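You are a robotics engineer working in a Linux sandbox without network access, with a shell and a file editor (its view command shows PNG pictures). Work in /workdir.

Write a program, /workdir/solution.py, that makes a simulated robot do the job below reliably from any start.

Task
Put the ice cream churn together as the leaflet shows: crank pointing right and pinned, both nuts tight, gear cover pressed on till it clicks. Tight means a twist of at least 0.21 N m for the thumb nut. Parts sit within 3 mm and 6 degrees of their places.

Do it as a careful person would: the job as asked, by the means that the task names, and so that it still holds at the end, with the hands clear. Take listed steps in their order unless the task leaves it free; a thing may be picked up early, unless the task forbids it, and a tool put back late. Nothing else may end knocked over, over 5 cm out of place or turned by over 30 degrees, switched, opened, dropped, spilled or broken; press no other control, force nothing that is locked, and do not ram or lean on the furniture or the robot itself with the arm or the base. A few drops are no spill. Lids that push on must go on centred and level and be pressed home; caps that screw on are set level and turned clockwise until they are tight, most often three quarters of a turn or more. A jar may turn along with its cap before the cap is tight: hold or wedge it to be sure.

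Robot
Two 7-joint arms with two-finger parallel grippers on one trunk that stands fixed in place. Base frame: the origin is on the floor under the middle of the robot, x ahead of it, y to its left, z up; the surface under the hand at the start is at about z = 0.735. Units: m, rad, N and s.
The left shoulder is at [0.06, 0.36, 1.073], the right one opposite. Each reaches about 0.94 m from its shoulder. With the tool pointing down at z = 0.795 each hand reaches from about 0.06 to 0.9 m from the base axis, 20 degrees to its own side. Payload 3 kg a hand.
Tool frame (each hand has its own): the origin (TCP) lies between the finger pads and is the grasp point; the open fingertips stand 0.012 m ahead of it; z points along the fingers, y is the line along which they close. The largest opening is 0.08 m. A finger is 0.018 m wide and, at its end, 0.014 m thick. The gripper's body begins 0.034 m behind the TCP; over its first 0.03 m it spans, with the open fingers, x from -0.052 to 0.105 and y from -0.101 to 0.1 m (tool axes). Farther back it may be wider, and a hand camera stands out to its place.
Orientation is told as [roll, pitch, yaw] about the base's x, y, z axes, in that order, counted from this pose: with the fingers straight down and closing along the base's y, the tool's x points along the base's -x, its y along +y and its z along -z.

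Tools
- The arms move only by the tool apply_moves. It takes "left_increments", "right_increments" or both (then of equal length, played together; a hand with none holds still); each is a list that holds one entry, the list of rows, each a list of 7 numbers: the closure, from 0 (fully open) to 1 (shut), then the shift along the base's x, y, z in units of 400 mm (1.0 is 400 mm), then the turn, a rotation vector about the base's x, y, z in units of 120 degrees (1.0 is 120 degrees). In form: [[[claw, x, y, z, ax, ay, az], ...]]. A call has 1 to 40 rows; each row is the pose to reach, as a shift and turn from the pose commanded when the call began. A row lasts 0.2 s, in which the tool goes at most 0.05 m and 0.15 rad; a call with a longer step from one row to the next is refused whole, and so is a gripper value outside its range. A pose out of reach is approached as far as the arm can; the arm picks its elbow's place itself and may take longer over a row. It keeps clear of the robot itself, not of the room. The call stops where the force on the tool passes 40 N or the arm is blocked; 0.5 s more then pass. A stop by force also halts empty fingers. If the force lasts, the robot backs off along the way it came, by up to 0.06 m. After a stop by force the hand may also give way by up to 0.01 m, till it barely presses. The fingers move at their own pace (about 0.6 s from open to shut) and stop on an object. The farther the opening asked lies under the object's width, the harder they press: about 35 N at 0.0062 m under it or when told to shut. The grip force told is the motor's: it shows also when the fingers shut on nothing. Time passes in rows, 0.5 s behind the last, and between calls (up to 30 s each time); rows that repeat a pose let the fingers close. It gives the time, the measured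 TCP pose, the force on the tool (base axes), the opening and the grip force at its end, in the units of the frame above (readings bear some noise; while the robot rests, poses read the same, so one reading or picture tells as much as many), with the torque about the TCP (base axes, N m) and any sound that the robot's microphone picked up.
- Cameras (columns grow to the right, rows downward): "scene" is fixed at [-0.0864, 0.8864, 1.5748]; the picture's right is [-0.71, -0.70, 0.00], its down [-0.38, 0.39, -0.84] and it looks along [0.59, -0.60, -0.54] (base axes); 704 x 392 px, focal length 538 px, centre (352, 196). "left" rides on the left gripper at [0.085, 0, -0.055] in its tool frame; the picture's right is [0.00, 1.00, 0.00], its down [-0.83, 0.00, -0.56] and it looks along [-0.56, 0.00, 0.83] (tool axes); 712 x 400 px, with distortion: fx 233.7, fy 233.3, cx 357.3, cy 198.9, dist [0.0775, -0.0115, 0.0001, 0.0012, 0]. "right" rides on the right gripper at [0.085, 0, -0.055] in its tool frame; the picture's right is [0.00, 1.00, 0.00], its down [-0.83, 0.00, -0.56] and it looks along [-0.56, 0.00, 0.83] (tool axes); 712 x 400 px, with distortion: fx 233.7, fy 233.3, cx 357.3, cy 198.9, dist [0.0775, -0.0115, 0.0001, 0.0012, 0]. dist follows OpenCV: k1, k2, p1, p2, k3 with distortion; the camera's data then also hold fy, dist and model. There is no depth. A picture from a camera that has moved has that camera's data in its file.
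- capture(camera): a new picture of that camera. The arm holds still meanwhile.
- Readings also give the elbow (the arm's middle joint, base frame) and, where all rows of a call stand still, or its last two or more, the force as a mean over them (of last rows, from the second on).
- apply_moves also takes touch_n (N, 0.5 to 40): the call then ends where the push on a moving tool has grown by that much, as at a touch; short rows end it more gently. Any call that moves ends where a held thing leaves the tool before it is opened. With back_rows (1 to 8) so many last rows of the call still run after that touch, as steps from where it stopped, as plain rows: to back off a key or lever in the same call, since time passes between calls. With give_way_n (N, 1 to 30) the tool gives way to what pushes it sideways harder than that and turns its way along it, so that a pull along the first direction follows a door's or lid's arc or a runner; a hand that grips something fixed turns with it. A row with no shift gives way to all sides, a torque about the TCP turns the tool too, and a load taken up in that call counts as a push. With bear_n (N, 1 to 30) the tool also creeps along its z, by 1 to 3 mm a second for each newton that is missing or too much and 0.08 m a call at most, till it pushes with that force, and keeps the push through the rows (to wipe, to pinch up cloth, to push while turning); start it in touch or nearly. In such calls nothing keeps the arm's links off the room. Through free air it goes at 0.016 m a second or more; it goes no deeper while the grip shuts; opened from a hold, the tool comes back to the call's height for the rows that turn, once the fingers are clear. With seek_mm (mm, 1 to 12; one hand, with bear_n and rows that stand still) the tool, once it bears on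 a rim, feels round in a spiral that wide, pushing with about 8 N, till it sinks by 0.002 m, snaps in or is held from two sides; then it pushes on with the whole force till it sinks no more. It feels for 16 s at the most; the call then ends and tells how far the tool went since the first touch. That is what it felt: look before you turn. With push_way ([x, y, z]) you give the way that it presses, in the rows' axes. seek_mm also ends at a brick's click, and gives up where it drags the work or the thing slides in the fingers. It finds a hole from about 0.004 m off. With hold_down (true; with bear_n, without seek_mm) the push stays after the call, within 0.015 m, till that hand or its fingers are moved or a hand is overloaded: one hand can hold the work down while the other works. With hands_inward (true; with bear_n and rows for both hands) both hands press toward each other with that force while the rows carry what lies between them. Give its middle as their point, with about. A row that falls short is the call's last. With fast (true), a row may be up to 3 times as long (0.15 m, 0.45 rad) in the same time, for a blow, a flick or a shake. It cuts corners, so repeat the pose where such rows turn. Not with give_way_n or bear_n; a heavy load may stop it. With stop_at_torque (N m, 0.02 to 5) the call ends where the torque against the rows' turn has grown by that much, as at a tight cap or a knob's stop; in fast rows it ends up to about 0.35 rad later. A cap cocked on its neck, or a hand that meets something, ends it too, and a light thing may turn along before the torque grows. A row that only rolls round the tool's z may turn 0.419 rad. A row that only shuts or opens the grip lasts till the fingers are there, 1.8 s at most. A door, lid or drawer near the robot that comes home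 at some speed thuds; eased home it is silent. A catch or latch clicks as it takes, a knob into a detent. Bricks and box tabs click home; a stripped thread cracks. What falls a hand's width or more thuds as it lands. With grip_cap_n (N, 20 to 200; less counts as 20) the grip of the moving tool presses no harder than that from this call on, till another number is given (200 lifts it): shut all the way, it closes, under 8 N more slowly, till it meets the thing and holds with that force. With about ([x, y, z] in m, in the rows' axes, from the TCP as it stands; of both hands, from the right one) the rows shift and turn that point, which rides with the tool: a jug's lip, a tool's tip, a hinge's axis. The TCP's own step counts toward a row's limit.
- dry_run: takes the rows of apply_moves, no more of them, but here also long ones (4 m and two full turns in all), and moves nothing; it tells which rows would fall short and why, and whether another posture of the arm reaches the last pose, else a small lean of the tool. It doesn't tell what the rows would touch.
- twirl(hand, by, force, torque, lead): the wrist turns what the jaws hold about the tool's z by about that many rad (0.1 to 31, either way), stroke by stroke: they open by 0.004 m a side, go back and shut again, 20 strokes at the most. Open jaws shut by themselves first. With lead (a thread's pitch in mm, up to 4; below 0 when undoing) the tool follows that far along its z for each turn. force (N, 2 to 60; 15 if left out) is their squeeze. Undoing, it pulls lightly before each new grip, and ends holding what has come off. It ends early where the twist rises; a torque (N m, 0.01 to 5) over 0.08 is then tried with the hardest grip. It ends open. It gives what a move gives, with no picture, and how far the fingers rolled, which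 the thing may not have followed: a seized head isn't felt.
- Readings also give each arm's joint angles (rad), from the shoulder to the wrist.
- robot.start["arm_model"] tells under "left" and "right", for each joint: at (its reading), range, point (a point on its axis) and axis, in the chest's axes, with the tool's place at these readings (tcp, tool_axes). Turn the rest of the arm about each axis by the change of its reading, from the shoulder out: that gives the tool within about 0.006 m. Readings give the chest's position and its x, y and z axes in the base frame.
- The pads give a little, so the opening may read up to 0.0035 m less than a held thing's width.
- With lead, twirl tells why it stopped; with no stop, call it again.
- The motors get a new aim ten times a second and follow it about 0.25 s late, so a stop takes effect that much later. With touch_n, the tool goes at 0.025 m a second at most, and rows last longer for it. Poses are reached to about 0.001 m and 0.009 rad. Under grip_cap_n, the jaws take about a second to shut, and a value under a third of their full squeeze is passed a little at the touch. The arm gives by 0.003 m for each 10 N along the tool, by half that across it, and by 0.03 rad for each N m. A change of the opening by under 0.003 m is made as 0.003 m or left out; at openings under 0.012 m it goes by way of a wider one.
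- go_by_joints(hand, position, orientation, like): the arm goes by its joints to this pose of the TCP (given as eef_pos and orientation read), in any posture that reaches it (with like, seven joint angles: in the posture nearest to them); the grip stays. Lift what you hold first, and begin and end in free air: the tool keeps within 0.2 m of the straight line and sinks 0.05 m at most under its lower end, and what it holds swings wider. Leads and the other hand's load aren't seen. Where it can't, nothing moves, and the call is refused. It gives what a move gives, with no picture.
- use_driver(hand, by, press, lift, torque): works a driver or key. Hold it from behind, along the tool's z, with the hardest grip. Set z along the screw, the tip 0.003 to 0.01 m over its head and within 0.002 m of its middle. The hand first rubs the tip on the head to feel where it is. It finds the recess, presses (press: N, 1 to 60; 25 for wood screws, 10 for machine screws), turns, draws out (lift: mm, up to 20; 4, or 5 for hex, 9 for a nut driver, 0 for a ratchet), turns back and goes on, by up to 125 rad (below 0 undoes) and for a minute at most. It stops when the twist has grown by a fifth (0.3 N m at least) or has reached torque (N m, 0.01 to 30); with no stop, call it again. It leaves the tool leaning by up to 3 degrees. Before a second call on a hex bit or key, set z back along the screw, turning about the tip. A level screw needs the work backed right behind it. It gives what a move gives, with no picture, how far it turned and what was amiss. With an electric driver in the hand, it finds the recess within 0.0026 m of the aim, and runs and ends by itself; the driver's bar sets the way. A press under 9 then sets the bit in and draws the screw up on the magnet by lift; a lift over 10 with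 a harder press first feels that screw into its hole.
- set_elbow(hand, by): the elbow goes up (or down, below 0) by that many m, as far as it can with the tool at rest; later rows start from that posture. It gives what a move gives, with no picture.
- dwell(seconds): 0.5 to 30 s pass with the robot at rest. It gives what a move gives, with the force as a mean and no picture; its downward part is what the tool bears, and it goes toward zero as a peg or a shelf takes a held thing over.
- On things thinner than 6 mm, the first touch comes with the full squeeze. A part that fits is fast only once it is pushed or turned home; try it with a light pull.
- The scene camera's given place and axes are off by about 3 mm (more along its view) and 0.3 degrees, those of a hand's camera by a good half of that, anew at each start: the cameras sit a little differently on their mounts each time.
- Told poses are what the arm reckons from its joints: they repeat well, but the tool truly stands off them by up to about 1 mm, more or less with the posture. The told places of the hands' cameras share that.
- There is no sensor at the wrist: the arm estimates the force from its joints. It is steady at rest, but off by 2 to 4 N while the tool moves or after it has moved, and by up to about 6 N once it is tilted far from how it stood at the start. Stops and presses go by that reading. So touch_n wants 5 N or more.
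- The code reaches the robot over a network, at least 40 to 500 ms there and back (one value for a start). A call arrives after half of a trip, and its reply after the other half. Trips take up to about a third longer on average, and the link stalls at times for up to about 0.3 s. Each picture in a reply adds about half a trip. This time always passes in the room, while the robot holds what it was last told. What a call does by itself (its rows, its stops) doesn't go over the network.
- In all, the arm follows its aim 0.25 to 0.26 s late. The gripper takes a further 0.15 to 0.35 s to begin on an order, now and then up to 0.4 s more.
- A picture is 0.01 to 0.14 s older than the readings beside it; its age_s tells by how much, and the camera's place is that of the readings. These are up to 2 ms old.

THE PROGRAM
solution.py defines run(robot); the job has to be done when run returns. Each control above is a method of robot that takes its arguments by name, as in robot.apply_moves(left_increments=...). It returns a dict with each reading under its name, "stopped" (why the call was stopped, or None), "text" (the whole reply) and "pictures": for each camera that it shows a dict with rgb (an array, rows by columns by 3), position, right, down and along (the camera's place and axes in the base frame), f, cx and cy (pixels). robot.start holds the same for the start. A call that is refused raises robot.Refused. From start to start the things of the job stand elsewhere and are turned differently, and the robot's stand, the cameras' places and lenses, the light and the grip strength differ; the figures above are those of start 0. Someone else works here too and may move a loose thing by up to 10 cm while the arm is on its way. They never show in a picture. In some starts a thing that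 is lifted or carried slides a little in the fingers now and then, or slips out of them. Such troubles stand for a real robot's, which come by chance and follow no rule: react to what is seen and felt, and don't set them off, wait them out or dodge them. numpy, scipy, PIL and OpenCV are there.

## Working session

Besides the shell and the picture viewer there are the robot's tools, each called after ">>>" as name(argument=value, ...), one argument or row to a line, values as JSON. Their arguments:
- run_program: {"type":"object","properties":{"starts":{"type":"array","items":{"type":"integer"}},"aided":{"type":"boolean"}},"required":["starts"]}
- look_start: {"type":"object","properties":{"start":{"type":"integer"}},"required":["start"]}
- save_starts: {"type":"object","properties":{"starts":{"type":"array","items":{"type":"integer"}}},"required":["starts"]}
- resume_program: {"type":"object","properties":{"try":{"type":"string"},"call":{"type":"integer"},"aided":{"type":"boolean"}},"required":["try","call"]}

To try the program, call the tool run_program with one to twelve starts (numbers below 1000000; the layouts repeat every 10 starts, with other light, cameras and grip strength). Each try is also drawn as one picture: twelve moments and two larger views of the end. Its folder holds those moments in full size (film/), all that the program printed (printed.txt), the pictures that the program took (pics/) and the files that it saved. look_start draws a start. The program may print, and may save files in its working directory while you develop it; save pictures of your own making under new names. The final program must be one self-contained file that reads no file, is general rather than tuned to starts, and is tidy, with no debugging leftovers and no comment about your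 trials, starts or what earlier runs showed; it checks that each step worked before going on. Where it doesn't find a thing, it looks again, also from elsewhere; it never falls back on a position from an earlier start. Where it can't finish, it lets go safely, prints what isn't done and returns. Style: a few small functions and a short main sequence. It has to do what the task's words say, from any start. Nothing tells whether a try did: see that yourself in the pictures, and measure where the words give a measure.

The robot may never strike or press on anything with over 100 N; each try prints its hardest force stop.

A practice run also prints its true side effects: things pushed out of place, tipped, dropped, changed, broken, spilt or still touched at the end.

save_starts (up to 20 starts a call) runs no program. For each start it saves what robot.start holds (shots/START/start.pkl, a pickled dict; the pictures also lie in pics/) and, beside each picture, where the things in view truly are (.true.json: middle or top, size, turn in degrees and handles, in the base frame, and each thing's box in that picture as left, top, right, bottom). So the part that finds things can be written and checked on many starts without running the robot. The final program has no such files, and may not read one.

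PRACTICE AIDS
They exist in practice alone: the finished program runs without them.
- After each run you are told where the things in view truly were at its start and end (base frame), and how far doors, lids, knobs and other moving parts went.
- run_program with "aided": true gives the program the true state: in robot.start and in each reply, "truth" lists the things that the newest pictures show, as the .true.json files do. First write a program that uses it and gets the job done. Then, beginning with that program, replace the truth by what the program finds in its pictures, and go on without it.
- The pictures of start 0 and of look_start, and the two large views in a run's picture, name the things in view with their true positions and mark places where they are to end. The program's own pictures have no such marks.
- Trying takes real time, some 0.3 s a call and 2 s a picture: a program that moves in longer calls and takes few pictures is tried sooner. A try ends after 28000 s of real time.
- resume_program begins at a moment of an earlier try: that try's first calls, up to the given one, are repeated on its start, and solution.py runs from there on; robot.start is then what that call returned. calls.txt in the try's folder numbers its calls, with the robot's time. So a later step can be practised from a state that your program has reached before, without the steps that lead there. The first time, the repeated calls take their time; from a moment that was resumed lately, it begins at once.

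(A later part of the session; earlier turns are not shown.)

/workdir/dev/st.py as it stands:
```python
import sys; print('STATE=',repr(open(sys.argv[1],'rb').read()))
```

>>> resume_program(
  try="015_start4",
  call=126,
  aided=true,
)

```text
start 4: the program ran to its end; ended at 371 s after 34 calls; force stops 0; side effects: churn nut1 is still touched; picture: runs/017_start4/film.png
truly, at the start (base frame, m): churn tub middle [0.759, 0.11, 0.809], turned -93.0 degrees; cream can middle [0.874, 0.291, 0.784], turned -111.0 degrees; churn dasher middle [0.864, 0.406, 0.799], turned -97.0 degrees; can lid middle [0.723, 0.325, 0.746], turned -97.0 degrees; freezer pack middle [0.745, 0.451, 0.79], turned -94.0 degrees; freezer pack middle [0.641, 0.463, 0.79], turned -65.0 degrees; gear frame middle [0.86, -0.161, 0.745], turned -103.0 degrees; drive gear middle [0.706, -0.281, 0.748], turned -108.0 degrees; churn crank middle [0.621, -0.136, 0.747], turned -88.0 degrees; crank pin middle [0.625, -0.065, 0.753], turned -90.0 degrees; thumb nut middle [0.603, 0.309, 0.744], turned -89.0 degrees; thumb nut middle [0.602, 0.237, 0.744], turned -81.0 degrees; gear cover middle [0.62, -0.256, 0.747], turned -70.0 degrees
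truly, at the end (base frame, m): churn tub middle [0.724, 0.077, 0.809], turned -92.0 degrees; cream can middle [0.724, 0.077, 0.798], turned -2.0 degrees; churn dasher middle [0.724, 0.077, 0.817], turned -92.0 degrees; can lid middle [0.725, 0.077, 0.851], turned 163.0 degrees; freezer pack middle [0.774, 0.075, 0.804], turned -92.0 degrees; freezer pack middle [0.673, 0.078, 0.804], turned 87.0 degrees; gear frame middle [0.693, 0.077, 0.873], turned -92.0 degrees; drive gear middle [0.706, -0.281, 0.748], turned -108.0 degrees; churn crank middle [0.621, -0.136, 0.747], turned -88.0 degrees; crank pin middle [0.625, -0.065, 0.753], turned -90.0 degrees; thumb nut middle [0.603, 0.309, 0.744], turned -89.0 degrees; thumb nut middle [0.721, -0.003, 0.894], turned -105.0 degrees; gear cover middle [0.62, -0.256, 0.747], turned -70.0 degrees; leaflet middle [1.093, 0.127, 0.868], turned -88.0 degrees
[726.3 -12.3 871.  -30.1   0.    0. ]
(0, 0) touch [ 0.2  0.3 10.8] [-2.5  2.3  4.4]
   {'bear_n': 8} [ 0.1  0.3 10.7 -0.1 -0.1  0.1] [-3.5  3.2  7.9] 2s None
   up [-0.5  1.6  0.2] 26.8 None
(1.5, 0) touch [ 1.3  0.4 11.2] [-1.2  0.8  0.2]
   {'bear_n': 8, 'give_way_n': 1.5} [-0.  -0.2  7.7 -0.1 -0.1 -0. ] [-3.5  1.3  7. ] 2s None
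   up [-0.1  0.6 -0.5] 26.8 None
(0, -1.5) touch [ 0.6 -0.4 10.2] [-0.2  1.8  0. ]
   > the left tool went since the first touch : [-0.0071, -0.0043, -0.0001]
   {'bear_n': 8, 'seek_mm': 4} [-3.9 -7.1  7.4 -0.9  0.2  0.1] [-8.6  3.3 12. ] 18s None
   up [-4.1  0.4 -0.6] 26.8 None
(2.5, 0) touch [ 4.1 -2.8  7.3] [0.6 1.3 0.2]
   > the left tool went since the first touch : [-0.0068, -0.0025, -0.0001]
   {'bear_n': 8, 'seek_mm': 4} [-0.5 -8.5  7.2 -0.9  0.4 -0.1] [ 1.5  1.2 -0.8] 12s stopped in row 8 (left hand): it sank and bears again, or is held from two sides; the commanded pose is now the measured one
   up [ 1.5  0.9 -0.9] 26.8 None
(-2, 2) touch [-2.3  0.9 11.8] [1.1 1.8 1.8]
   > the left tool went since the first touch : [-0.0032, 0.0056, -0.0024]
   {'bear_n': 10, 'seek_mm': 4} [-7.5  3.7  9.5  0.3 -0.3 -0.7] [ 1.6 -2.9  6.1] 17s None
   up [ 1.1  0.1 -0.5] 26.8 None
```

```bash
cd /workdir; ls; ls src dev runs; wc -l src/*.py dev/*.py; cat dev/mk.sh dev/res.sh
```

```text
dev
pics
runs
shots
solution.py
src
start0
states
dev:
aid.py
base0.py
base1.py
bundle.py
camtools.py
exp.py
mk.sh
mont.py
res.sh
shapes0.py
shots.py
st.py
t1.py
t2.py
t3.py
t4.py
t5.py
t6.py
t7.py
t8.py
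tail.sh
vt.py
x1.py

runs:
002_start1
003_start8
004_start8
005_start8
006_start2
007_start0
008_start0
008_start1
008_start10
008_start2
010_start0
011_start0
012_start0
013_start0
014_start0
015_start4
016_start4
017_start4

src:
a_geom.py
b_see.py
c_parts.py
d_arm.py
e_plan.py
g_job.py
  164 src/a_geom.py
  124 src/b_see.py
  109 src/c_parts.py
   95 src/d_arm.py
   80 src/e_plan.py
  189 src/g_job.py
   57 dev/aid.py
   57 dev/base0.py
   75 dev/base1.py
   54 dev/bundle.py
   49 dev/camtools.py
   60 dev/exp.py
   20 dev/mont.py
   47 dev/shapes0.py
   13 dev/shots.py
    1 dev/st.py
   10 dev/t1.py
   12 dev/t2.py
   44 dev/t3.py
    9 dev/t4.py
   18 dev/t5.py
   20 dev/t6.py
   16 dev/t7.py
   21 dev/t8.py
   36 dev/vt.py
   30 dev/x1.py
 1410 total
#!/bin/bash
cd /workdir; cat src/*.py dev/aid.py - > solution.py
#!/bin/bash
# res.sh STATEFILE < run code
cd /workdir; (cat dev/x1.py; python3 dev/st.py $1; cat -) | dev/mk.sh
```

```bash
cd /workdir; cat src/a_geom.py src/b_see.py
```

```text
"""Puts the ice cream churn together in the order of its leaflet. Units: mm, degrees and N."""
from dataclasses import dataclass
from functools import cache
from itertools import islice, product

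import cv2
import numpy as np
from scipy.ndimage import gaussian_filter1d
from scipy.spatial import cKDTree
from scipy.spatial.transform import Rotation

TABLE = 735.0
UP = np.array([0.0, 0.0, 1.0])


# ---------------------------------------------------------------- geometry

def pose(x=0.0, y=0.0, z=0.0, yaw=0.0, pitch=0.0, roll=0.0):
    T = np.eye(4)
    T[:3, :3] = Rotation.from_euler('xyz', [roll, pitch, yaw], degrees=True).as_matrix()
    T[:3, 3] = x, y, z
    return T


def inv(T):
    return np.linalg.inv(T)


def moved(T, points):
    return np.asarray(points, float) @ T[:3, :3].T + T[:3, 3]


def unit(v):
    return v / (np.linalg.norm(v, axis=-1, keepdims=True) + 1e-12)


def wrap(angle, period=360):
    return (angle + period / 2) % period - period / 2


def yaw_of(T):
    return np.degrees(np.arctan2(-T[0, 1], T[1, 1]))


def line(a, b, step):
    """Points on a segment, each with its direction."""
    a, b = np.array(a, float), np.array(b, float)
    n = max(1, round(np.linalg.norm(b - a) / step))
    return np.c_[a + np.outer((np.arange(n) + 0.5) / n, b - a), np.tile(unit(b - a), (n, 1))]


class Box:
    def __init__(self, colour, x, y, z, at=pose()):
        self.colour, self.at = colour, at
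        self.low, self.high = np.array([x, y, z], float).T

    def distance(self, p):
        return np.maximum(self.low - p, p - self.high).max(axis=-1)

    def edges(self, step, eye):
        corners = [np.where([i & 1, i & 2, i & 4], self.high, self.low) for i in range(8)]
        return [line(corners[i], corners[i | bit], step) for i in range(8) for bit in (1, 2, 4) if not i & bit]


class Tube:
    """A tube round z, or its sector within `arc` degrees of x. Two outer radii make it a cone."""

    def __init__(self, colour, inner, outer, z, at=pose(), arc=180):
        self.colour, self.at, self.arc, self.z = colour, at, np.radians(arc), z
        self.inner, self.outer = inner, np.ones(2) * outer
        self.slope = (self.outer[1] - self.outer[0]) / (z[1] - z[0])
        r = self.outer.max()
        self.low, self.high = np.array([-r, -r, z[0]]), np.array([r, r, z[1]])

    def distance(self, p):
        r, up = np.hypot(p[..., 0], p[..., 1]), p[..., 2] - self.z[0]
        d = np.maximum((r - self.outer[0] - self.slope * up) / np.hypot(1, self.slope),
                       np.maximum(-up, p[..., 2] - self.z[1]))
        if self.inner:
            d = np.maximum(d, self.inner - r)
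        if self.arc < np.pi:
            d = np.maximum(d, np.abs(p[..., 1]) * np.cos(self.arc) - p[..., 0] * np.sin(self.arc))
        return d

    def edges(self, step, eye):
        def at(r, a, z):
            return np.stack([r * np.cos(a), r * np.sin(a), z + 0 * a], -1)
        found, ends = [], [-self.arc, self.arc] if self.arc < np.pi else []
        for radii in [self.outer, [self.inner] * 2] if self.inner else [self.outer]:
            n = max(12, round(2 * self.arc * max(radii) / step))
            a = self.arc * (2 * (np.arange(n) + 0.5) / n - 1)
            found += [np.c_[at(r, a, z), at(1, a + np.pi / 2, 0)] for r, z in zip(radii, self.z)]
            found += [line(at(radii[0], a, self.z[0]), at(radii[1], a, self.z[1]), step) for a in ends]
        found += [line(at(self.inner, a, z), at(r, a, z), step) for a in ends for r, z in zip(self.outer, self.z)]
        grazing = (self.outer[0] + self.slope * (eye[2] - self.z[0])) / (np.hypot(eye[0], eye[1]) + 1e-9)
        for side in (-1, 1) if abs(grazing) < 1 else ():
            a = np.arctan2(eye[1], eye[0]) + side * np.arccos(grazing)
            if np.cos(a) >= np.cos(self.arc):
                outline = line(at(self.outer[0], a, self.z[0]), at(self.outer[1], a, self.z[1]), step)
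                found.append(outline * [1, 1, 1, 2, 2, 2])
        return found


class Shape:
    """A union of solids, less those without a colour."""

    def __init__(self, *solids):
        self.solids = [s for s in solids if s.colour]
        self.holes = [s for s in solids if not s.colour]
        corners = np.vstack([moved(s.at, [np.where([i & 1, i & 2, i & 4], s.high, s.low) for i in range(8)])
                             for s in self.solids])
        self.low, self.high = corners.min(axis=0), corners.max(axis=0)
        self.step = np.clip(np.linalg.norm(self.high - self.low) / 70, 1.2, 3.0)

    @staticmethod
    def distances(solids, p):
        return [s.distance((p - s.at[:3, 3]) @ s.at[:3, :3]) for s in solids]

    def distance(self, p):
        d = np.min(self.distances(self.solids, p), axis=0)
        return np.maximum(d, -np.min(self.distances(self.holes, p), axis=0)) if self.holes else d

    def colours(self, p):
        return np.array([s.colour for s in self.solids])[np.argmin(self.distances(self.solids, p), axis=0)]

    def edges(self, eye):
        """Points and directions of the creases, and of the outlines as seen from `eye`."""
        points, ways = [], []
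        for s in self.solids + self.holes:
            e = np.vstack(s.edges(self.step, moved(inv(s.at), eye)))
            points.append(moved(s.at, e[:, :3]))
            ways.append(e[:, 3:] @ s.at[:3, :3].T)
        points, ways = np.vstack(points), np.vstack(ways)
        outline, ways = np.linalg.norm(ways, axis=1) > 1.5, unit(ways)
        u = unit(np.cross(ways, [0.31, 0.17, 0.93]))
        a = np.arange(16)[:, None, None] * np.pi / 8
        filled = (self.distance(points + 0.6 * (u * np.cos(a) + np.cross(ways, u) * np.sin(a))) < 0).sum(axis=0)
        keep = (filled > 1) & (filled < 15) & (outline | (np.abs(filled - 8) > 1))
        return points[keep], ways[keep]

    def hides(self, points, eye):
        way, t = unit(eye - points), np.full(len(points), 0.7)
        hidden, live = np.zeros(len(points), bool), np.arange(len(points))
        end = np.linalg.norm(eye - points, axis=1)
        for _ in range(45):
            d = self.distance(points[live] + way[live] * t[live, None])
            hidden[live] = d < -0.15
            t[live] += np.maximum(d, 0.8)
            live = live[~hidden[live] & (t[live] < end[live])]
            if not len(live):
                break
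        return hidden

    @cache
    def skin(self, step, margin=0.0):
        """Points on the surface, or `margin` off it, and their normals."""
        axes = [np.arange(a - margin - step / 3, b + margin + step, step) for a, b in zip(self.low, self.high)]
        p = np.stack(np.meshgrid(*axes), -1).reshape(-1, 3)
        p = p[np.abs(self.distance(p) - margin) < 0.7 * step]
        for _ in range(3):
            normal = unit(np.stack([self.distance(p + e) - self.distance(p - e) for e in 0.05 * np.eye(3)], -1))
            p = p - normal * (self.distance(p) - margin)[:, None]
        keep = np.abs(self.distance(p) - margin) < 0.1
        return p[keep], normal[keep]


# ---------------------------------------------------------------- pictures

class View:
    """A picture with its camera's pose; `fix` corrects the camera's seat on the hand."""

    def __init__(self, picture, fix=pose(), screens=()):
        self.image = picture['rgb'].astype(np.float32)
        u, _, vt = np.linalg.svd(np.array([picture['right'], picture['down'], picture['along']]).T)
        told = pose(*1000 * np.array(picture['position']))
        told[:3, :3] = u @ vt
        self.pose, self.screens = told @ fix, list(screens)
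        self.eye = self.pose[:3, 3]
        self.focal = np.array([picture['f'], picture.get('fy', picture['f'])])
        self.centre = np.array([picture['cx'], picture['cy']]) - 0.5
        self.dist = picture.get('dist', np.zeros(5))

    def project(self, points):
        q = (points - self.eye) @ self.pose[:3, :3]
        x, y = (np.clip(q[..., i] / np.maximum(q[..., 2], 1), -1.7, 1.7) for i in (0, 1))
        k1, k2, p1, p2, k3 = self.dist
        r2 = x * x + y * y
        gain = 1 + r2 * (k1 + r2 * (k2 + r2 * k3))
        return self.centre + self.focal * np.stack([x * gain + 2 * p1 * x * y + p2 * (r2 + 2 * x * x),
                                                    y * gain + 2 * p2 * x * y + p1 * (r2 + 2 * y * y)], -1)

    def inside(self, uv, margin=4):
        return ((uv > margin) & (uv < np.array(self.image.shape[1::-1]) - 1 - margin)).all(axis=-1)

    def sees(self, points, things):
        """Which of the points are in the picture, and behind none of the (shape, pose) pairs."""
        seen = self.inside(self.project(points))
        for shape, T in [*self.screens, *things]:
            eye, p = moved(inv(T), self.eye), moved(inv(T), points)
            middle, way = (shape.low + shape.high) / 2, unit(p - eye)
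            near = np.linalg.norm(np.cross(middle - eye, way), axis=1) < np.linalg.norm(shape.high - middle)
            if (seen & near).any():
                seen[seen & near] = ~shape.hides(p[seen & near], eye)
        return seen

    def steps(self, uv, normal, reach):
        """The clearest steps of colour along each normal: their offsets in pixels and weights from 0 to 1."""
        s = np.arange(-reach - 2, reach + 2.1, 0.5)
        along = normal[:, None, ::-1] * [1, -1]
        grids = [(uv[:, None] + s[:, None] * normal[:, None] + t * along).astype(np.float32) for t in (-1.2, 0, 1.2)]
        colour = sum(cv2.remap(self.image, g, None, cv2.INTER_LINEAR, borderMode=cv2.BORDER_REPLICATE) for g in grids) / 3
        slope = 2 * np.linalg.norm(gaussian_filter1d(colour, 1.2, axis=1, order=1), axis=2)
        a, b, c = slope[:, :-2], slope[:, 1:-1], slope[:, 2:]
        contrast = b / (colour[:, 1:-1].mean(axis=2) + 40)
        weight = np.where((b > a) & (b >= c), contrast ** 2 / (contrast ** 2 + 0.06 ** 2), 0)
        offset = s[1:-1] + 0.25 * (a - c) / np.minimum(a - 2 * b + c, -1e-6)
        best = np.argsort(-weight, axis=1)[:, :2 + reach // 2]
        return np.take_along_axis(offset, best, 1).clip(-99, 99), np.take_along_axis(weight, best, 1)


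def nudge(change, frame):
    """The motion that shifts along and turns about the axes of `frame`."""
    step = pose(*change[:3])
    step[:3, :3] = Rotation.from_rotvec(change[3:], degrees=True).as_matrix()
    return frame @ step @ inv(frame)


def measure(view, points, ways, frame, reach):
    """Steps near the projected edges, and how a nudge would move each edge along its normal."""
    uv = view.project(points)
    along = view.project(points + 0.1 * ways) - uv
    normal = unit(along)[:, ::-1] * [1, -1]
    slopes = [((view.project(moved(nudge(e, frame), points)) - uv) * normal).sum(axis=1) / 0.01
              for e in 0.01 * np.eye(6)]
    return (*view.steps(uv, normal, reach), np.stack(slopes, 1))


def match(offset, weight, shift, sigma):
    """For each edge point, the fit of the step that suits a shift best, and its offset."""
    fits = weight * np.exp(-0.5 * ((offset - shift[..., None]) / sigma) ** 2)
    best = fits.argmax(axis=-1)[..., None]
    return np.take_along_axis(fits, best, -1)[..., 0], np.take_along_axis(offset + 0 * fits, best, -1)[..., 0]


def visible_edges(view, things, others, centre, within):
    """The things' edge points within a distance of `centre` that the view shows, and their directions."""
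    points, ways = [], []
    for shape, T in things:
        p, w = shape.edges(moved(inv(T), view.eye))
        points.append(moved(T, p))
        ways.append(w @ T[:3, :3].T)
    points, ways = np.vstack(points), np.vstack(ways)
    keep = np.linalg.norm(points - centre, axis=1) < within
    keep &= np.linalg.norm(np.cross(ways, unit(points - view.eye)), axis=1) > 0.25
    keep[keep] = view.sees(points[keep], [*things, *others])
    return points[keep], ways[keep]


def fit(things, views, frame, spread, others=(), within=999):
    """Fits the edges of (shape, pose) pairs to the views, within `spread` along and about the axes of `frame`.

    Returns the motion that does so, and the share of the edges that the pictures then bear out.
    """
    spread, total, motion, quality = np.array(spread, float), np.zeros(6), pose(), 0.0
    for wide in (True, False):
        placed, found = [(shape, motion @ T) for shape, T in things], []
        for view in views:
            points, ways = visible_edges(view, placed, others, frame[:3, 3], within)
            if len(points) > 5:
                found.append(measure(view, points, ways, frame, 16 if wide else 4))
        if not found:
            return motion, 0.0
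        offset, weight, slopes = (np.concatenate(x) for x in zip(*found))
        slopes, starts = slopes * spread, [np.zeros(6)]
        if wide:
            tries = np.random.default_rng(0).normal(size=(1200, 6)) * np.linspace(0, 1.3, 1200)[:, None]
            few = slice(None, None, 1 + len(offset) // 250)
            scores = match(offset[few], weight[few], tries @ slopes[few].T, 1.6)[0].sum(axis=1)
            starts = tries[np.argsort(-scores)[:8]] * (spread > 0)
        quality = -1
        for start in starts:
            for sigma in (2, 2, 1.5, 1.5, 1.2, 1, 1, 0.8, 0.8, 0.8) if wide else (1,) * 3 + (0.8,) * 8:
                fits, target = match(offset, weight, slopes @ start, sigma)
                start = np.linalg.solve(slopes.T * fits @ slopes + 4 * np.eye(6), slopes.T * fits @ target - 4 * total)
            if fits.mean() > quality:
                quality, change = fits.mean(), start
        motion, total = nudge(change * spread, frame) @ motion, total + change
    return motion, quality
```

```bash
cd /workdir; cat src/c_parts.py src/d_arm.py
```

```text
# ---------------------------------------------------------------- parts
# A part's origin is at its foot; its axes are those of the finished churn: x away from the robot, y to the left.

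def lying(y, z):
    return pose(0, y, z, pitch=90)


TUB = Shape(
    Tube('wood', 78.2, 85.7, (0, 117)), Tube('wood', 0, 78.3, (0, 14)), Tube('steel', 41.6, 44.3, (0, 26)),
    *[Box('steel', (45.4, 79), (-1.5, 1.5), (0, 83), pose(yaw=a)) for a in (61, 119, -61, -119)],
    *[Box('red', (-25.7, 25.7), (81.3, 109), (120, 128), pose(yaw=a)) for a in (0, 180)],
    *[Tube('steel', 0, 4, (127.9, 148.3), pose(y=y)) for y in (-97, 97)])
CAN = Shape(Tube('steel', 35.6, 37.7, (0, 98)), Tube('steel', 0, 35.7, (0, 3)))
DASHER = Shape(
    Tube('steel', 0, 4.8, (0, 111)), Box('steel', (-3.5, 3.5), (-3.5, 3.5), (110.9, 126)),
    *[Box('white', (-33.5, 33.5), (-2.2, 2.2), z, pose(yaw=a)) for a in (0, 90) for z in ((0, 8), (36, 43), (68, 75))],
    *[Box('white', (26, 33.5), (-2.2, 2.2), (0, 75), pose(yaw=a)) for a in (0, 90, 180, 270)])
LID = Shape(Tube('white', 5.9, 41.5, (0, 10.7)), Tube('white', 5.9, 12.9, (10.6, 22)))
PACK = Shape(Tube('blue', 47.6, 74, (0, 90.5), pose(-61), arc=55), Tube('white', 0, 11.3, (90.4, 109.5)))
FRAME = Shape(
    Box('red', (-16, 16), (-84.1, 84.1), (0, 8)), Box('red', (-69, 46.5), (-10.6, 10.6), (0, 19)),
    *[Box('red', (-26, 26), (84, 110.8), (0, 8), pose(yaw=a)) for a in (0, 180)],
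    Tube('red', 0, 22.8, (0, 20.5)), Tube(None, 0, 18.8, (8, 20.6)),
    Box('steel', (-106, -68.9), (-6, 6), (7, 19)), Tube(None, 0, 2.7, (6.9, 19.1), pose(-96.3)),
    *[Tube(None, 0, r, (-0.1, 8.1), pose(y=y)) for y, r in ((97, 4.5), (-97, 4.5), (0, 5.8))])
NUT = Shape(Tube('brass', 4.5, 13, (5, 18)), Tube('brass', 4.5, 8, (0, 5.1)))
GEAR = Shape(
    Tube('brass', 0, 15, (0, 7.7)), Tube('brass', 0, 9, (7.6, 26)), Box(None, (-3.9, 3.9), (-3.9, 3.9), (-0.1, 26.1)),
    *[Box('brass', (-17.5, 17.5), (-1, 1), (0, 7.7), pose(yaw=22.5 * i)) for i in range(8)])
COVER = Shape(Tube('black', 0, 19, (0, 4.1)), Tube('black', 0, 22.6, (4, 23)), Tube('black', 0, (22.6, 21.2), (23, 24.5)))
CRANK = Shape(
    Tube('red', 0, 12.4, (-16, 0), lying(0, 12.4)), Box(None, (-16.1, 0.1), (-6.5, 6.5), (5.9, 18.9)),
    Box('red', (-12.5, -4.5), (-70, -10), (5.9, 18.9)),
    *[Tube('wood', 0, r, x, lying(-70, 12.4)) for r, x in ((12, (-60, -25)), ((12, 8.6), (-25, -14.5)), (8.6, (-14.5, -2)))])
PIN = Shape(Tube('steel', 0, 2.2, (0, 20.1)), Tube('brass', 0, 7.4, (20, 35)), Tube('brass', 0, (7.4, 6.3), (35, 36)))
HOLDER = Shape(Tube('wood', 0, 17, (0, 4)), Tube('wood', 0, 10.8, (3.9, 19.6)))
LEAFLET = Shape(Box('paper', (0, 2), (-210, 210), (0, 297), pose(pitch=27)))
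HAND = Shape(
    Box('hand', (-22, 22), (-102, 102), (34, 110)), Box('hand', (-32, 32), (-102, 102), (55, 110)),
    Box('hand', (-112, -72), (-16, 16), (44, 86)), Box('hand', (-85, -20), (-10, 10), (65, 100)),
    Box('hand', (30, 54), (-18, 18), (44, 83)), Tube('hand', 0, 48, (110, 200)), Box('hand', (-40, 40), (-90, 90), (110, 170)))


@cache
def fingers(opening):
    return Shape(*[Box('hand', (-wide, wide), (opening / 2, opening / 2 + thick), z, pose(yaw=a)) for a in (0, 180)
                   for wide, thick, z in ((9.5, 14, (-12, 0)), (11, 17, (0, 12)), (11, 23, (12, 24)), (11, 29, (24, 40)))])


class PadOutlines:
    """The edges of the open pads that stand out best in the hand's camera."""
    low, high = np.zeros(3), np.ones(3)
    corners = np.array([[-6.05, 43.26, -11.94], [-7.21, 50.39, -11.09], [-9.46, 49.04, 4.66], [8.91, 48.39, 5.28],
                        [10.13, 43.12, 4.5]])

    def edges(self, eye):
        e = np.vstack([line(0.9 * a + 0.1 * b, 0.1 * a + 0.9 * b, 0.7)
                       for c in (self.corners, self.corners * [1, -1, 1]) for a, b in zip(c, c[1:])])
        return e[:, :3], e[:, 3:]

    def hides(self, points, eye):
        return np.zeros(len(points), bool)


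def all_round(z):
    return [pose(z=z, yaw=a) for a in range(0, 360, 15)]


def both_ways(G):
    return [G, G @ pose(yaw=180)]


@dataclass(eq=False)
class Part:
    name: str
    shape: Shape
    period: int = 360       # the turn after which it is the same again; 0 for round parts
    grips: list = ()        # poses of the hand on it
    width: float = 0        # between the fingers
    parent: 'Part' = None   # what it goes onto
    seat: np.ndarray = None  # its place there
    entry: tuple = ()       # the shift from that place to where it stands free
    pose: np.ndarray = None
    mounted: bool = False

    @property
    def body(self):
        return self.shape, self.pose

    def turns(self):
        return [pose(yaw=a) for a in range(0, 360, self.period or 15)]


def churn():
    """The parts in the order of the leaflet."""
    tub = Part('tub', TUB, 180, mounted=True)
    can = Part('can', CAN, 0, [pose(z=86)], 76, tub, pose(z=14), (0, 0, 104))
    dasher = Part('dasher', DASHER, 90, [pose(z=119)], 9, tub, pose(z=17.5), (0, 0, 96))
    lid = Part('lid', LID, 0, [pose(z=24)], 26, tub, pose(z=105), (0, 0, 41))
    packs = [Part('pack', PACK, 360, all_round(106), 22.5, tub, pose(yaw=a) @ pose(61, 0, 14), (0, 0, 104)) for a in (0, 180)]
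    frame = Part('frame', FRAME, 360, both_ways(pose(-37, 0, 14)), 21, tub, pose(z=128), (0, 0, 21))
    nuts = [Part('nut', NUT, 0, [pose(z=14.5)], 27, tub, pose(0, y, 136), (0, 0, 13)) for y in (97, -97)]
    gear = Part('gear', GEAR, 90, all_round(26)[:6], 18, dasher, pose(z=118.5), (0, 0, 13))
    cover = Part('cover', COVER, 0, [pose(z=19)], 45, frame, pose(z=16.5), (0, 0, 19))
    crank = Part('crank', CRANK, 360, both_ways(pose(-8.5, -27, 16, 90)), 8, frame, pose(-71, 0, 0.6), (-38, 0, 0))
    pin = Part('pin', PIN, 0, [pose(z=37)], 15, frame, pose(-96.3, 0, -1), (0, 0, 21))
    return [tub, can, dasher, lid, *packs, frame, *nuts, gear, cover, crank, pin]


# ---------------------------------------------------------------- arms

class Arm:
    """One arm. A hand's pose has its origin at the TCP, z up the fingers and the camera toward -x."""

    def __init__(self, robot, side):
        self.robot, self.side = robot, side
        self.sign = 1 if side == 'left' else -1
        self.shoulder = np.array([60, 360 * self.sign, 1073])
        self.read(robot.start)
        self.aim, self.opening, self.fix = self.pose, 80, pose()
        self.home = pose(470, 400 * self.sign, 1060)

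    def read(self, reply):
        position, angles, force, width, grip = (np.array(reply[f'{self.side}_{name}']) for name in (
            'eef_pos', 'orientation', 'ft_force', 'gripper_width', 'grasp_force'))
        self.pose = pose(*1000 * position, *np.degrees(angles[::-1]))
        self.reply, self.force, self.width, self.grip = reply, force, 1000 * width, grip

    def numbers(self, H):
        """x, y, z, yaw, pitch and roll, the yaw counted as the wrist has to turn."""
        roll, pitch, yaw = Rotation.from_matrix(H[:3, :3]).as_euler('xyz', degrees=True)
        away = H[:2, 3] - self.shoulder[:2]
        middle = np.degrees(np.arctan2(away[1], away[0])) - 45 * self.sign
        return np.array([*H[:3, 3], middle + wrap(yaw - middle), pitch, roll])

    def slack(self, H):
        """How much farther the arm could stretch at this pose."""
        wrist = moved(inv(H), self.shoulder) - 207 * UP
        return 719 - np.hypot(wrist[2], np.hypot(wrist[0], wrist[1]) - 88)

    def strain(self, H):
        """What it costs to stand so: little in the middle of the arm's ranges, infinite beyond them."""
        away = H[:2, 3] - self.shoulder[:2]
        turn = self.numbers(H)[3] - np.degrees(np.arctan2(away[1], away[0]))
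        if self.slack(H) < 7 or abs(turn + 45 * self.sign) > 150 or H[2, 2] < 0.45:
            return np.inf
        return abs(turn) / 120 + max(0, 30 - self.slack(H)) / 12

    def rows(self, path):
        return [[[1 - self.opening / 80, *((H[:3, 3] - self.aim[:3, 3]) / 400).tolist(),
                  *(Rotation.from_matrix(H[:3, :3] @ self.aim[:3, :3].T).as_rotvec(degrees=True) / 120).tolist()]
                 for H in path]]

    def play(self, path, **options):
        """Runs one call along the poses; tells why it ended early, if it did."""
        reply = self.robot.apply_moves(**{self.side + '_increments': self.rows(path)}, **options)
        self.read(reply)
        stop = reply['stopped'] or next((key for key in reply if 'out of reach' in key), None)
        self.aim = self.pose if stop or 'bear_n' in options else path[-1]
        return stop

    def path(self, goal, step=35):
        start, end = self.numbers(self.aim), self.numbers(goal)
        count = int(max(np.linalg.norm(end[:3] - start[:3]) / step, np.linalg.norm(end[3:] - start[3:]) / 7)) + 1
        return [pose(*n) for n in np.linspace(start, end, count + 1)[1:]]

    def drawn_in(self, H):
        while self.slack(H) < 2:
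            H = pose(*unit(self.shoulder - H[:3, 3])) @ H
        return H

    def move(self, goal, step=35, **options):
        """Goes straight to the pose, or as nearly as the arm reaches, by `step` mm a row."""
        path = [self.drawn_in(H) for H in self.path(goal, step)]
        turn = np.linalg.norm((self.numbers(goal) - self.numbers(self.aim))[3:])
        for piece in np.array_split(path, int(max(len(path) / 39, turn / 140)) + 1):
            stop = self.play(piece, **options)
            if stop:
                return stop

    def shift(self, by, **options):
        return self.move(pose(*by) @ self.aim, **options)

    def twirl(self, **options):
        self.read(self.robot.twirl(hand=self.side, **options))
        self.aim, self.opening = self.pose, min(80, self.width)

    def set_jaws(self, opening):
        self.opening = opening
        self.play([self.aim])

    def calibrate(self, picture):
        """Finds how the camera truly sits from the outlines of the open finger pads."""
        view, H = View(picture), self.pose
        guesses = [H @ pose(d, 0, -d) @ inv(H) for d in (0, 3, -3)]
        fits = [(g, *fit([(PadOutlines(), g @ H)], [view], H, (1.5, 1.5, 1.5, 0, 0, 0))) for g in guesses]
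        guess, motion, _ = max(fits, key=lambda f: f[2])
        self.fix = inv(view.pose) @ inv(motion @ guess) @ view.pose

    def look(self):
        picture = self.robot.capture(camera=self.side)['pictures'][self.side]
        return View(picture, self.fix, [(fingers(round(self.width) - 2), self.pose @ pose(z=-1))])
```

```bash
cd /workdir; cat src/e_plan.py src/g_job.py
```

```text
# ---------------------------------------------------------------- planning

class Relief:
    """The heights of things over the table, on a grid of 2 mm."""

    def __init__(self, bodies):
        self.top = np.full((500, 900), TABLE)
        for shape, T in bodies:
            points = moved(T, shape.skin(6 if shape is LEAFLET else 1.5)[0])
            np.maximum.at(self.top, self.cells(points), points[:, 2])

    def cells(self, points):
        return tuple(((points[:, :2] - [300, -900]) / 2).astype(int).clip(0, np.array(self.top.shape) - 1).T)

    def under(self, points):
        """Whether the points can be lowered to where they are."""
        return (points[:, 2] > self.top[self.cells(points)]).all()

    def risk(self, H, opening):
        """What it costs to lower a hand to this pose: nothing with room to spare, infinite if it would hit."""
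        for cost, (finger_room, hand_room) in ((0, (4, 14)), (0.7, (2, 8)), (2, (0, 4))):
            if self.under(moved(H, hand_points(round(opening), finger_room, hand_room))):
                return cost
        return np.inf


@cache
def hand_points(opening, finger_room, hand_room):
    """Points round the hand's underside with that much room; fingertips need none below or between them."""
    tips = fingers(opening).skin(2, finger_room)[0]
    tips = tips[(np.abs(tips[:, 1]) > opening / 2 + 4) & (tips[:, 2] > -12.1)]
    body, normals = HAND.skin(5, hand_room)
    return np.vstack([tips, body[normals[:, 2] < 0.5]])


@dataclass
class Plan:
    cost: float
    arm: Arm
    start: np.ndarray  # the part's pose where it is
    grip: np.ndarray   # the hand's pose on the part
    end: np.ndarray    # the part's pose where it goes


def jaw_gap(part):
    return min(80, part.width + 16)


def best_stance(arm, relief, places, grip, opening, lift, entry=(0, 0, 0)):
    """The cost of the easiest of a part's equal poses for this grip, and that pose."""
    best = np.inf, None
    for cost, i in sorted((arm.strain(T @ grip), i) for i, T in enumerate(places)):
        if cost >= best[0]:
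            break
        H = places[i] @ grip
        if abs(H[2, 1]) < 0.3 and arm.slack(pose(z=lift - H[2, 3]) @ H) > 0:
            cost += relief.risk(H, opening)
            cost += relief.risk(places[i] @ pose(*entry) @ grip, opening) if any(entry[:2]) else 0
            best = min(best, (cost, places[i]), key=lambda b: b[0])
    return best


def plan_move(arms, part, start, end, relief_here, relief_there, entry=(0, 0, 0), leans=range(-48, 49, 8)):
    """The easiest way to take a part from one pose to another in one grip, or None."""
    best = None
    starts, ends = ([T @ turn for turn in part.turns()] for T in (start, end))
    for lean, arm, grip in product(sorted(leans, key=abs), arms, part.grips):
        cost = abs(lean) / 16
        if best and cost >= best.cost:
            break
        grip = grip @ pose(pitch=lean)
        grip = pose(z=max(0, 11 * abs(np.sin(np.radians(lean))) + 12 * np.cos(np.radians(lean)) - 12)) @ grip
        lift = TABLE + 160 + grip[2, 3]
        put, there = best_stance(arm, relief_there, ends, grip, min(80, part.width + 6), lift, entry)
        pick, here = best_stance(arm, relief_here, starts, grip, jaw_gap(part), lift) if put < np.inf else (put, None)
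        if cost + put + pick < (best.cost if best else np.inf):
            best = Plan(cost + put + pick, arm, here, grip, there)
    return best


# ---------------------------------------------------------------- the job

class Setback(Exception):
    """A step went wrong and may be tried again."""


WORK_SPOT = pose(722, 80, TABLE)


def apart(A, B):
    """The distance and the angle between two poses."""
    return np.linalg.norm(A[:3, 3] - B[:3, 3]), np.degrees(Rotation.from_matrix(A[:3, :3].T @ B[:3, :3]).magnitude())


class Job:
    def __init__(self, robot):
        self.robot, self.arms = robot, [Arm(robot, 'left'), Arm(robot, 'right')]
        self.parts = churn()
        self.tub, self.props = self.parts[0], [Part('leaflet', LEAFLET), Part('holder', HOLDER, 0)]
        self.held = None
        for arm in self.arms:
            arm.calibrate(robot.start['pictures'][arm.side])

    def bodies(self, *but):
        return [p.body for p in self.parts + self.props if p.pose is not None and p not in but]

    def relief(self, *but):
        return Relief(self.bodies(*but))

    # -------- moving

    def travel(self, arm, goal, load=np.zeros((0, 3))):
        """Rises clear of all that stands and goes over the goal; `load` are held points in the hand's frame."""
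        for other in self.arms:
            if other is not arm and apart(other.aim, other.home)[0] > 5:
                self.cruise(other, other.home)
        self.cruise(arm, goal, load)

    def cruise(self, arm, goal, load=np.zeros((0, 3))):
        points = np.vstack([hand_points(80, 0, 4), load])
        depth = -min((points @ H[2, :3]).min() for H in [arm.aim, *arm.path(goal)])
        tops = [moved(T, shape.skin(6)[0])[:, 2].max() for shape, T in self.bodies(self.props[0], self.held)]
        height = max(tops + [TABLE + 150]) + 14 + depth
        if arm.aim[2, 3] < height:
            self.go(arm, pose(z=height - arm.aim[2, 3]) @ arm.aim, 25)
        self.go(arm, pose(z=max(0, height - goal[2, 3])) @ goal, 35)
        if apart(arm.aim, arm.pose)[0] > 2:
            arm.aim = arm.pose

    def go(self, arm, goal, step, **options):
        stop = arm.move(goal, step, **options)
        if stop:
            raise Setback(stop)

    # -------- measuring

    def measure(self, part, views):
        """Refines where a part stands on the table."""
        frame = pose(*part.pose[:3, 3])
        motion, quality = fit([part.body], views, frame, (2, 2, 0, 0, 0, 3 * bool(part.period)), self.bodies(part))
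        part.pose = motion @ part.pose
        return quality

    def measure_churn(self, views, centre, within=999):
        """Refines where the tub and all that is on it stand, from the edges near a point."""
        built = [p for p in self.parts if p.mounted]
        motion, quality = fit([p.body for p in built], views, pose(*centre), (2, 2, 0, 0, 0, 1), self.bodies(*built), within)
        for p in built:
            p.pose = motion @ p.pose
        return quality

    # -------- taking and putting

    def take(self, part, plan):
        """Grips the part and lifts it; gives its pose in the hand."""
        arm, grip, part.pose = plan.arm, plan.grip, plan.start
        arm.opening = jaw_gap(part)
        self.travel(arm, part.pose @ grip)
        views = [self.check(arm)]
        self.measure(part, views)
        self.go(arm, pose(z=40) @ part.pose @ grip, 15)
        views.append(self.check(arm))
        self.measure(part, views)
        if apart(plan.start, part.pose)[0] > 5:
            raise Setback(f'the {part.name} has moved')
        self.go(arm, pose(z=22) @ part.pose @ grip, 9)
        self.go(arm, part.pose @ grip, 4, touch_n=8)
        arm.set_jaws(0)
        if abs(arm.width - part.width) > 3:
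            raise Setback(f'the {part.name} is not in the grip')
        in_hand = inv(arm.pose) @ part.pose
        self.held = part
        self.go(arm, pose(z=25) @ arm.aim, 6)
        return in_hand

    def bring(self, arm, part, in_hand, place):
        """Carries the part to a pose; looks how it lies in the hand there."""
        self.travel(arm, place @ inv(in_hand), moved(in_hand, part.shape.skin(6)[0]))
        self.go(arm, place @ inv(in_hand), 15)
        view = arm.look()
        part.pose = arm.pose @ in_hand
        motion, quality = fit([part.body], [view], arm.pose, (1.5, 0.7, 0.2, 1, 2, 1), self.bodies(part))
        part.pose = motion @ part.pose
        return view, inv(arm.pose) @ part.pose

    def let_go(self, arm, part, in_hand):
        part.pose, self.held = arm.pose @ in_hand, None
        arm.set_jaws(min(80, arm.width + 6))
        self.go(arm, pose(z=30) @ arm.aim, 8)

    def set_aside(self, part, plan):
        arm, in_hand = plan.arm, self.take(part, plan)
        _, in_hand = self.bring(arm, part, in_hand, pose(z=25) @ plan.end)
        arm.move(pose(z=-3) @ plan.end @ inv(in_hand), 3, touch_n=6)
        self.let_go(arm, part, in_hand)
        part.pose = pose(*part.pose[:2, 3], TABLE, yaw_of(part.pose))

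    def free_spots(self, part, *more):
        """Poses on the table with room round them, the nearest first."""
        near = cKDTree(np.vstack([moved(T, shape.skin(6)[0])[:, :2] for shape, T in [*self.bodies(part), *more]]))
        spots = [pose(x, y, TABLE) for x in range(575, 800, 25) for y in range(-350, 526, 25)]
        rooms = [near.query(moved(T, part.shape.skin(6)[0])[:, :2])[0].min() for T in spots]
        costs = [apart(T, part.pose)[0] - 6 * min(room, 80) for T, room in zip(spots, rooms)]
        return [spots[i] for i in np.argsort(costs) if rooms[i] > 25]

    def plan_mount(self, part, start):
        end, others = part.parent.pose @ part.seat, self.bodies(part)
        leans = [0] if part.name == 'nut' else range(-48, 49, 8)
        return plan_move(self.arms, part, start, end, Relief([*others, (part.shape, start)]), Relief(others), part.entry, leans)

    def plan_aside(self, part, spots):
        here, there = self.relief(), self.relief(part)
        return next(filter(None, (plan_move(self.arms, part, part.pose, T, here, there) for T in islice(spots, 8))), None)

    def prepare(self, part):
        """A plan to mount the part; where it can't be had as it stands, it or a neighbour is set aside first."""
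        for _ in range(5):
            plan = self.plan_mount(part, part.pose)
            if plan:
                return plan
            plan = self.plan_aside(part, (T for T in self.free_spots(part)[:60] if self.plan_mount(part, T)))
            if plan:
                self.set_aside(part, plan)
                continue
            for other in sorted(self.parts, key=lambda p: apart(p.pose, part.pose)[0])[1:5]:
                plan = not other.mounted and self.plan_aside(other, self.free_spots(other))
                if plan:
                    self.set_aside(other, plan)
                    break
        raise Setback(f'no way to take the {part.name}')

    def fetch_tub(self):
        tub = self.tub
        for _ in range(4):
            way = [pose(*p, yaw_of(tub.pose)) for p in np.linspace(tub.pose[:3, 3], WORK_SPOT[:3, 3], 5)]
            for part in self.parts[1:]:
                points = moved(part.pose, part.shape.skin(6)[0])[:, :2]
                if min(np.linalg.norm(points - T[:2, 3], axis=1).min() for T in way[1:]) < 86 + 30 and part.name != 'pin':
                    self.set_aside(part, self.plan_aside(part, self.free_spots(part, *[(TUB, T) for T in way])))
            self.pull_tub()
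            if apart(tub.pose, WORK_SPOT)[0] < 12:
                return

    def pull_tub(self):
        """Slides the tub by its rim, gripped where the pull also turns it square."""
        tub, relief, options = self.tub, self.relief(), []
        shift, turn = WORK_SPOT[:2, 3] - tub.pose[:2, 3], np.radians(wrap(-yaw_of(tub.pose), 180))
        for arm, angle, flip in product(self.arms, range(0, 360, 5), (90, -90)):
            grip = pose(yaw=angle) @ pose(82, 0, 108, flip)
            lever = (tub.pose @ grip)[:2, 3] - tub.pose[:2, 3]
            miss = abs(lever[0] * shift[1] - lever[1] * shift[0] - 60 ** 2 * turn) - 0.2 * lever @ shift
            cost = arm.strain(tub.pose @ grip) + arm.strain(WORK_SPOT @ grip)
            options.append((miss / 200 + cost + relief.risk(tub.pose @ grip, 30), arm, grip))
        _, arm, grip = min(options, key=lambda option: option[0])
        arm.opening = 30
        self.travel(arm, tub.pose @ grip)
        self.measure(tub, [self.check(arm)])
        self.go(arm, pose(z=25) @ tub.pose @ grip, 15)
        self.go(arm, tub.pose @ grip, 4, touch_n=8)
        arm.set_jaws(0)
        self.go(arm, WORK_SPOT @ grip, 6)
        arm.set_jaws(30)
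        self.go(arm, pose(z=70) @ arm.aim, 12)
        tub.pose = WORK_SPOT
        view = arm.look()
        motion, quality = fit([tub.body], [view], tub.pose @ pose(*grip[:2, 3]), (2, 2, 0, 0, 0, 5), self.bodies(tub))
        tub.pose = motion @ tub.pose
```

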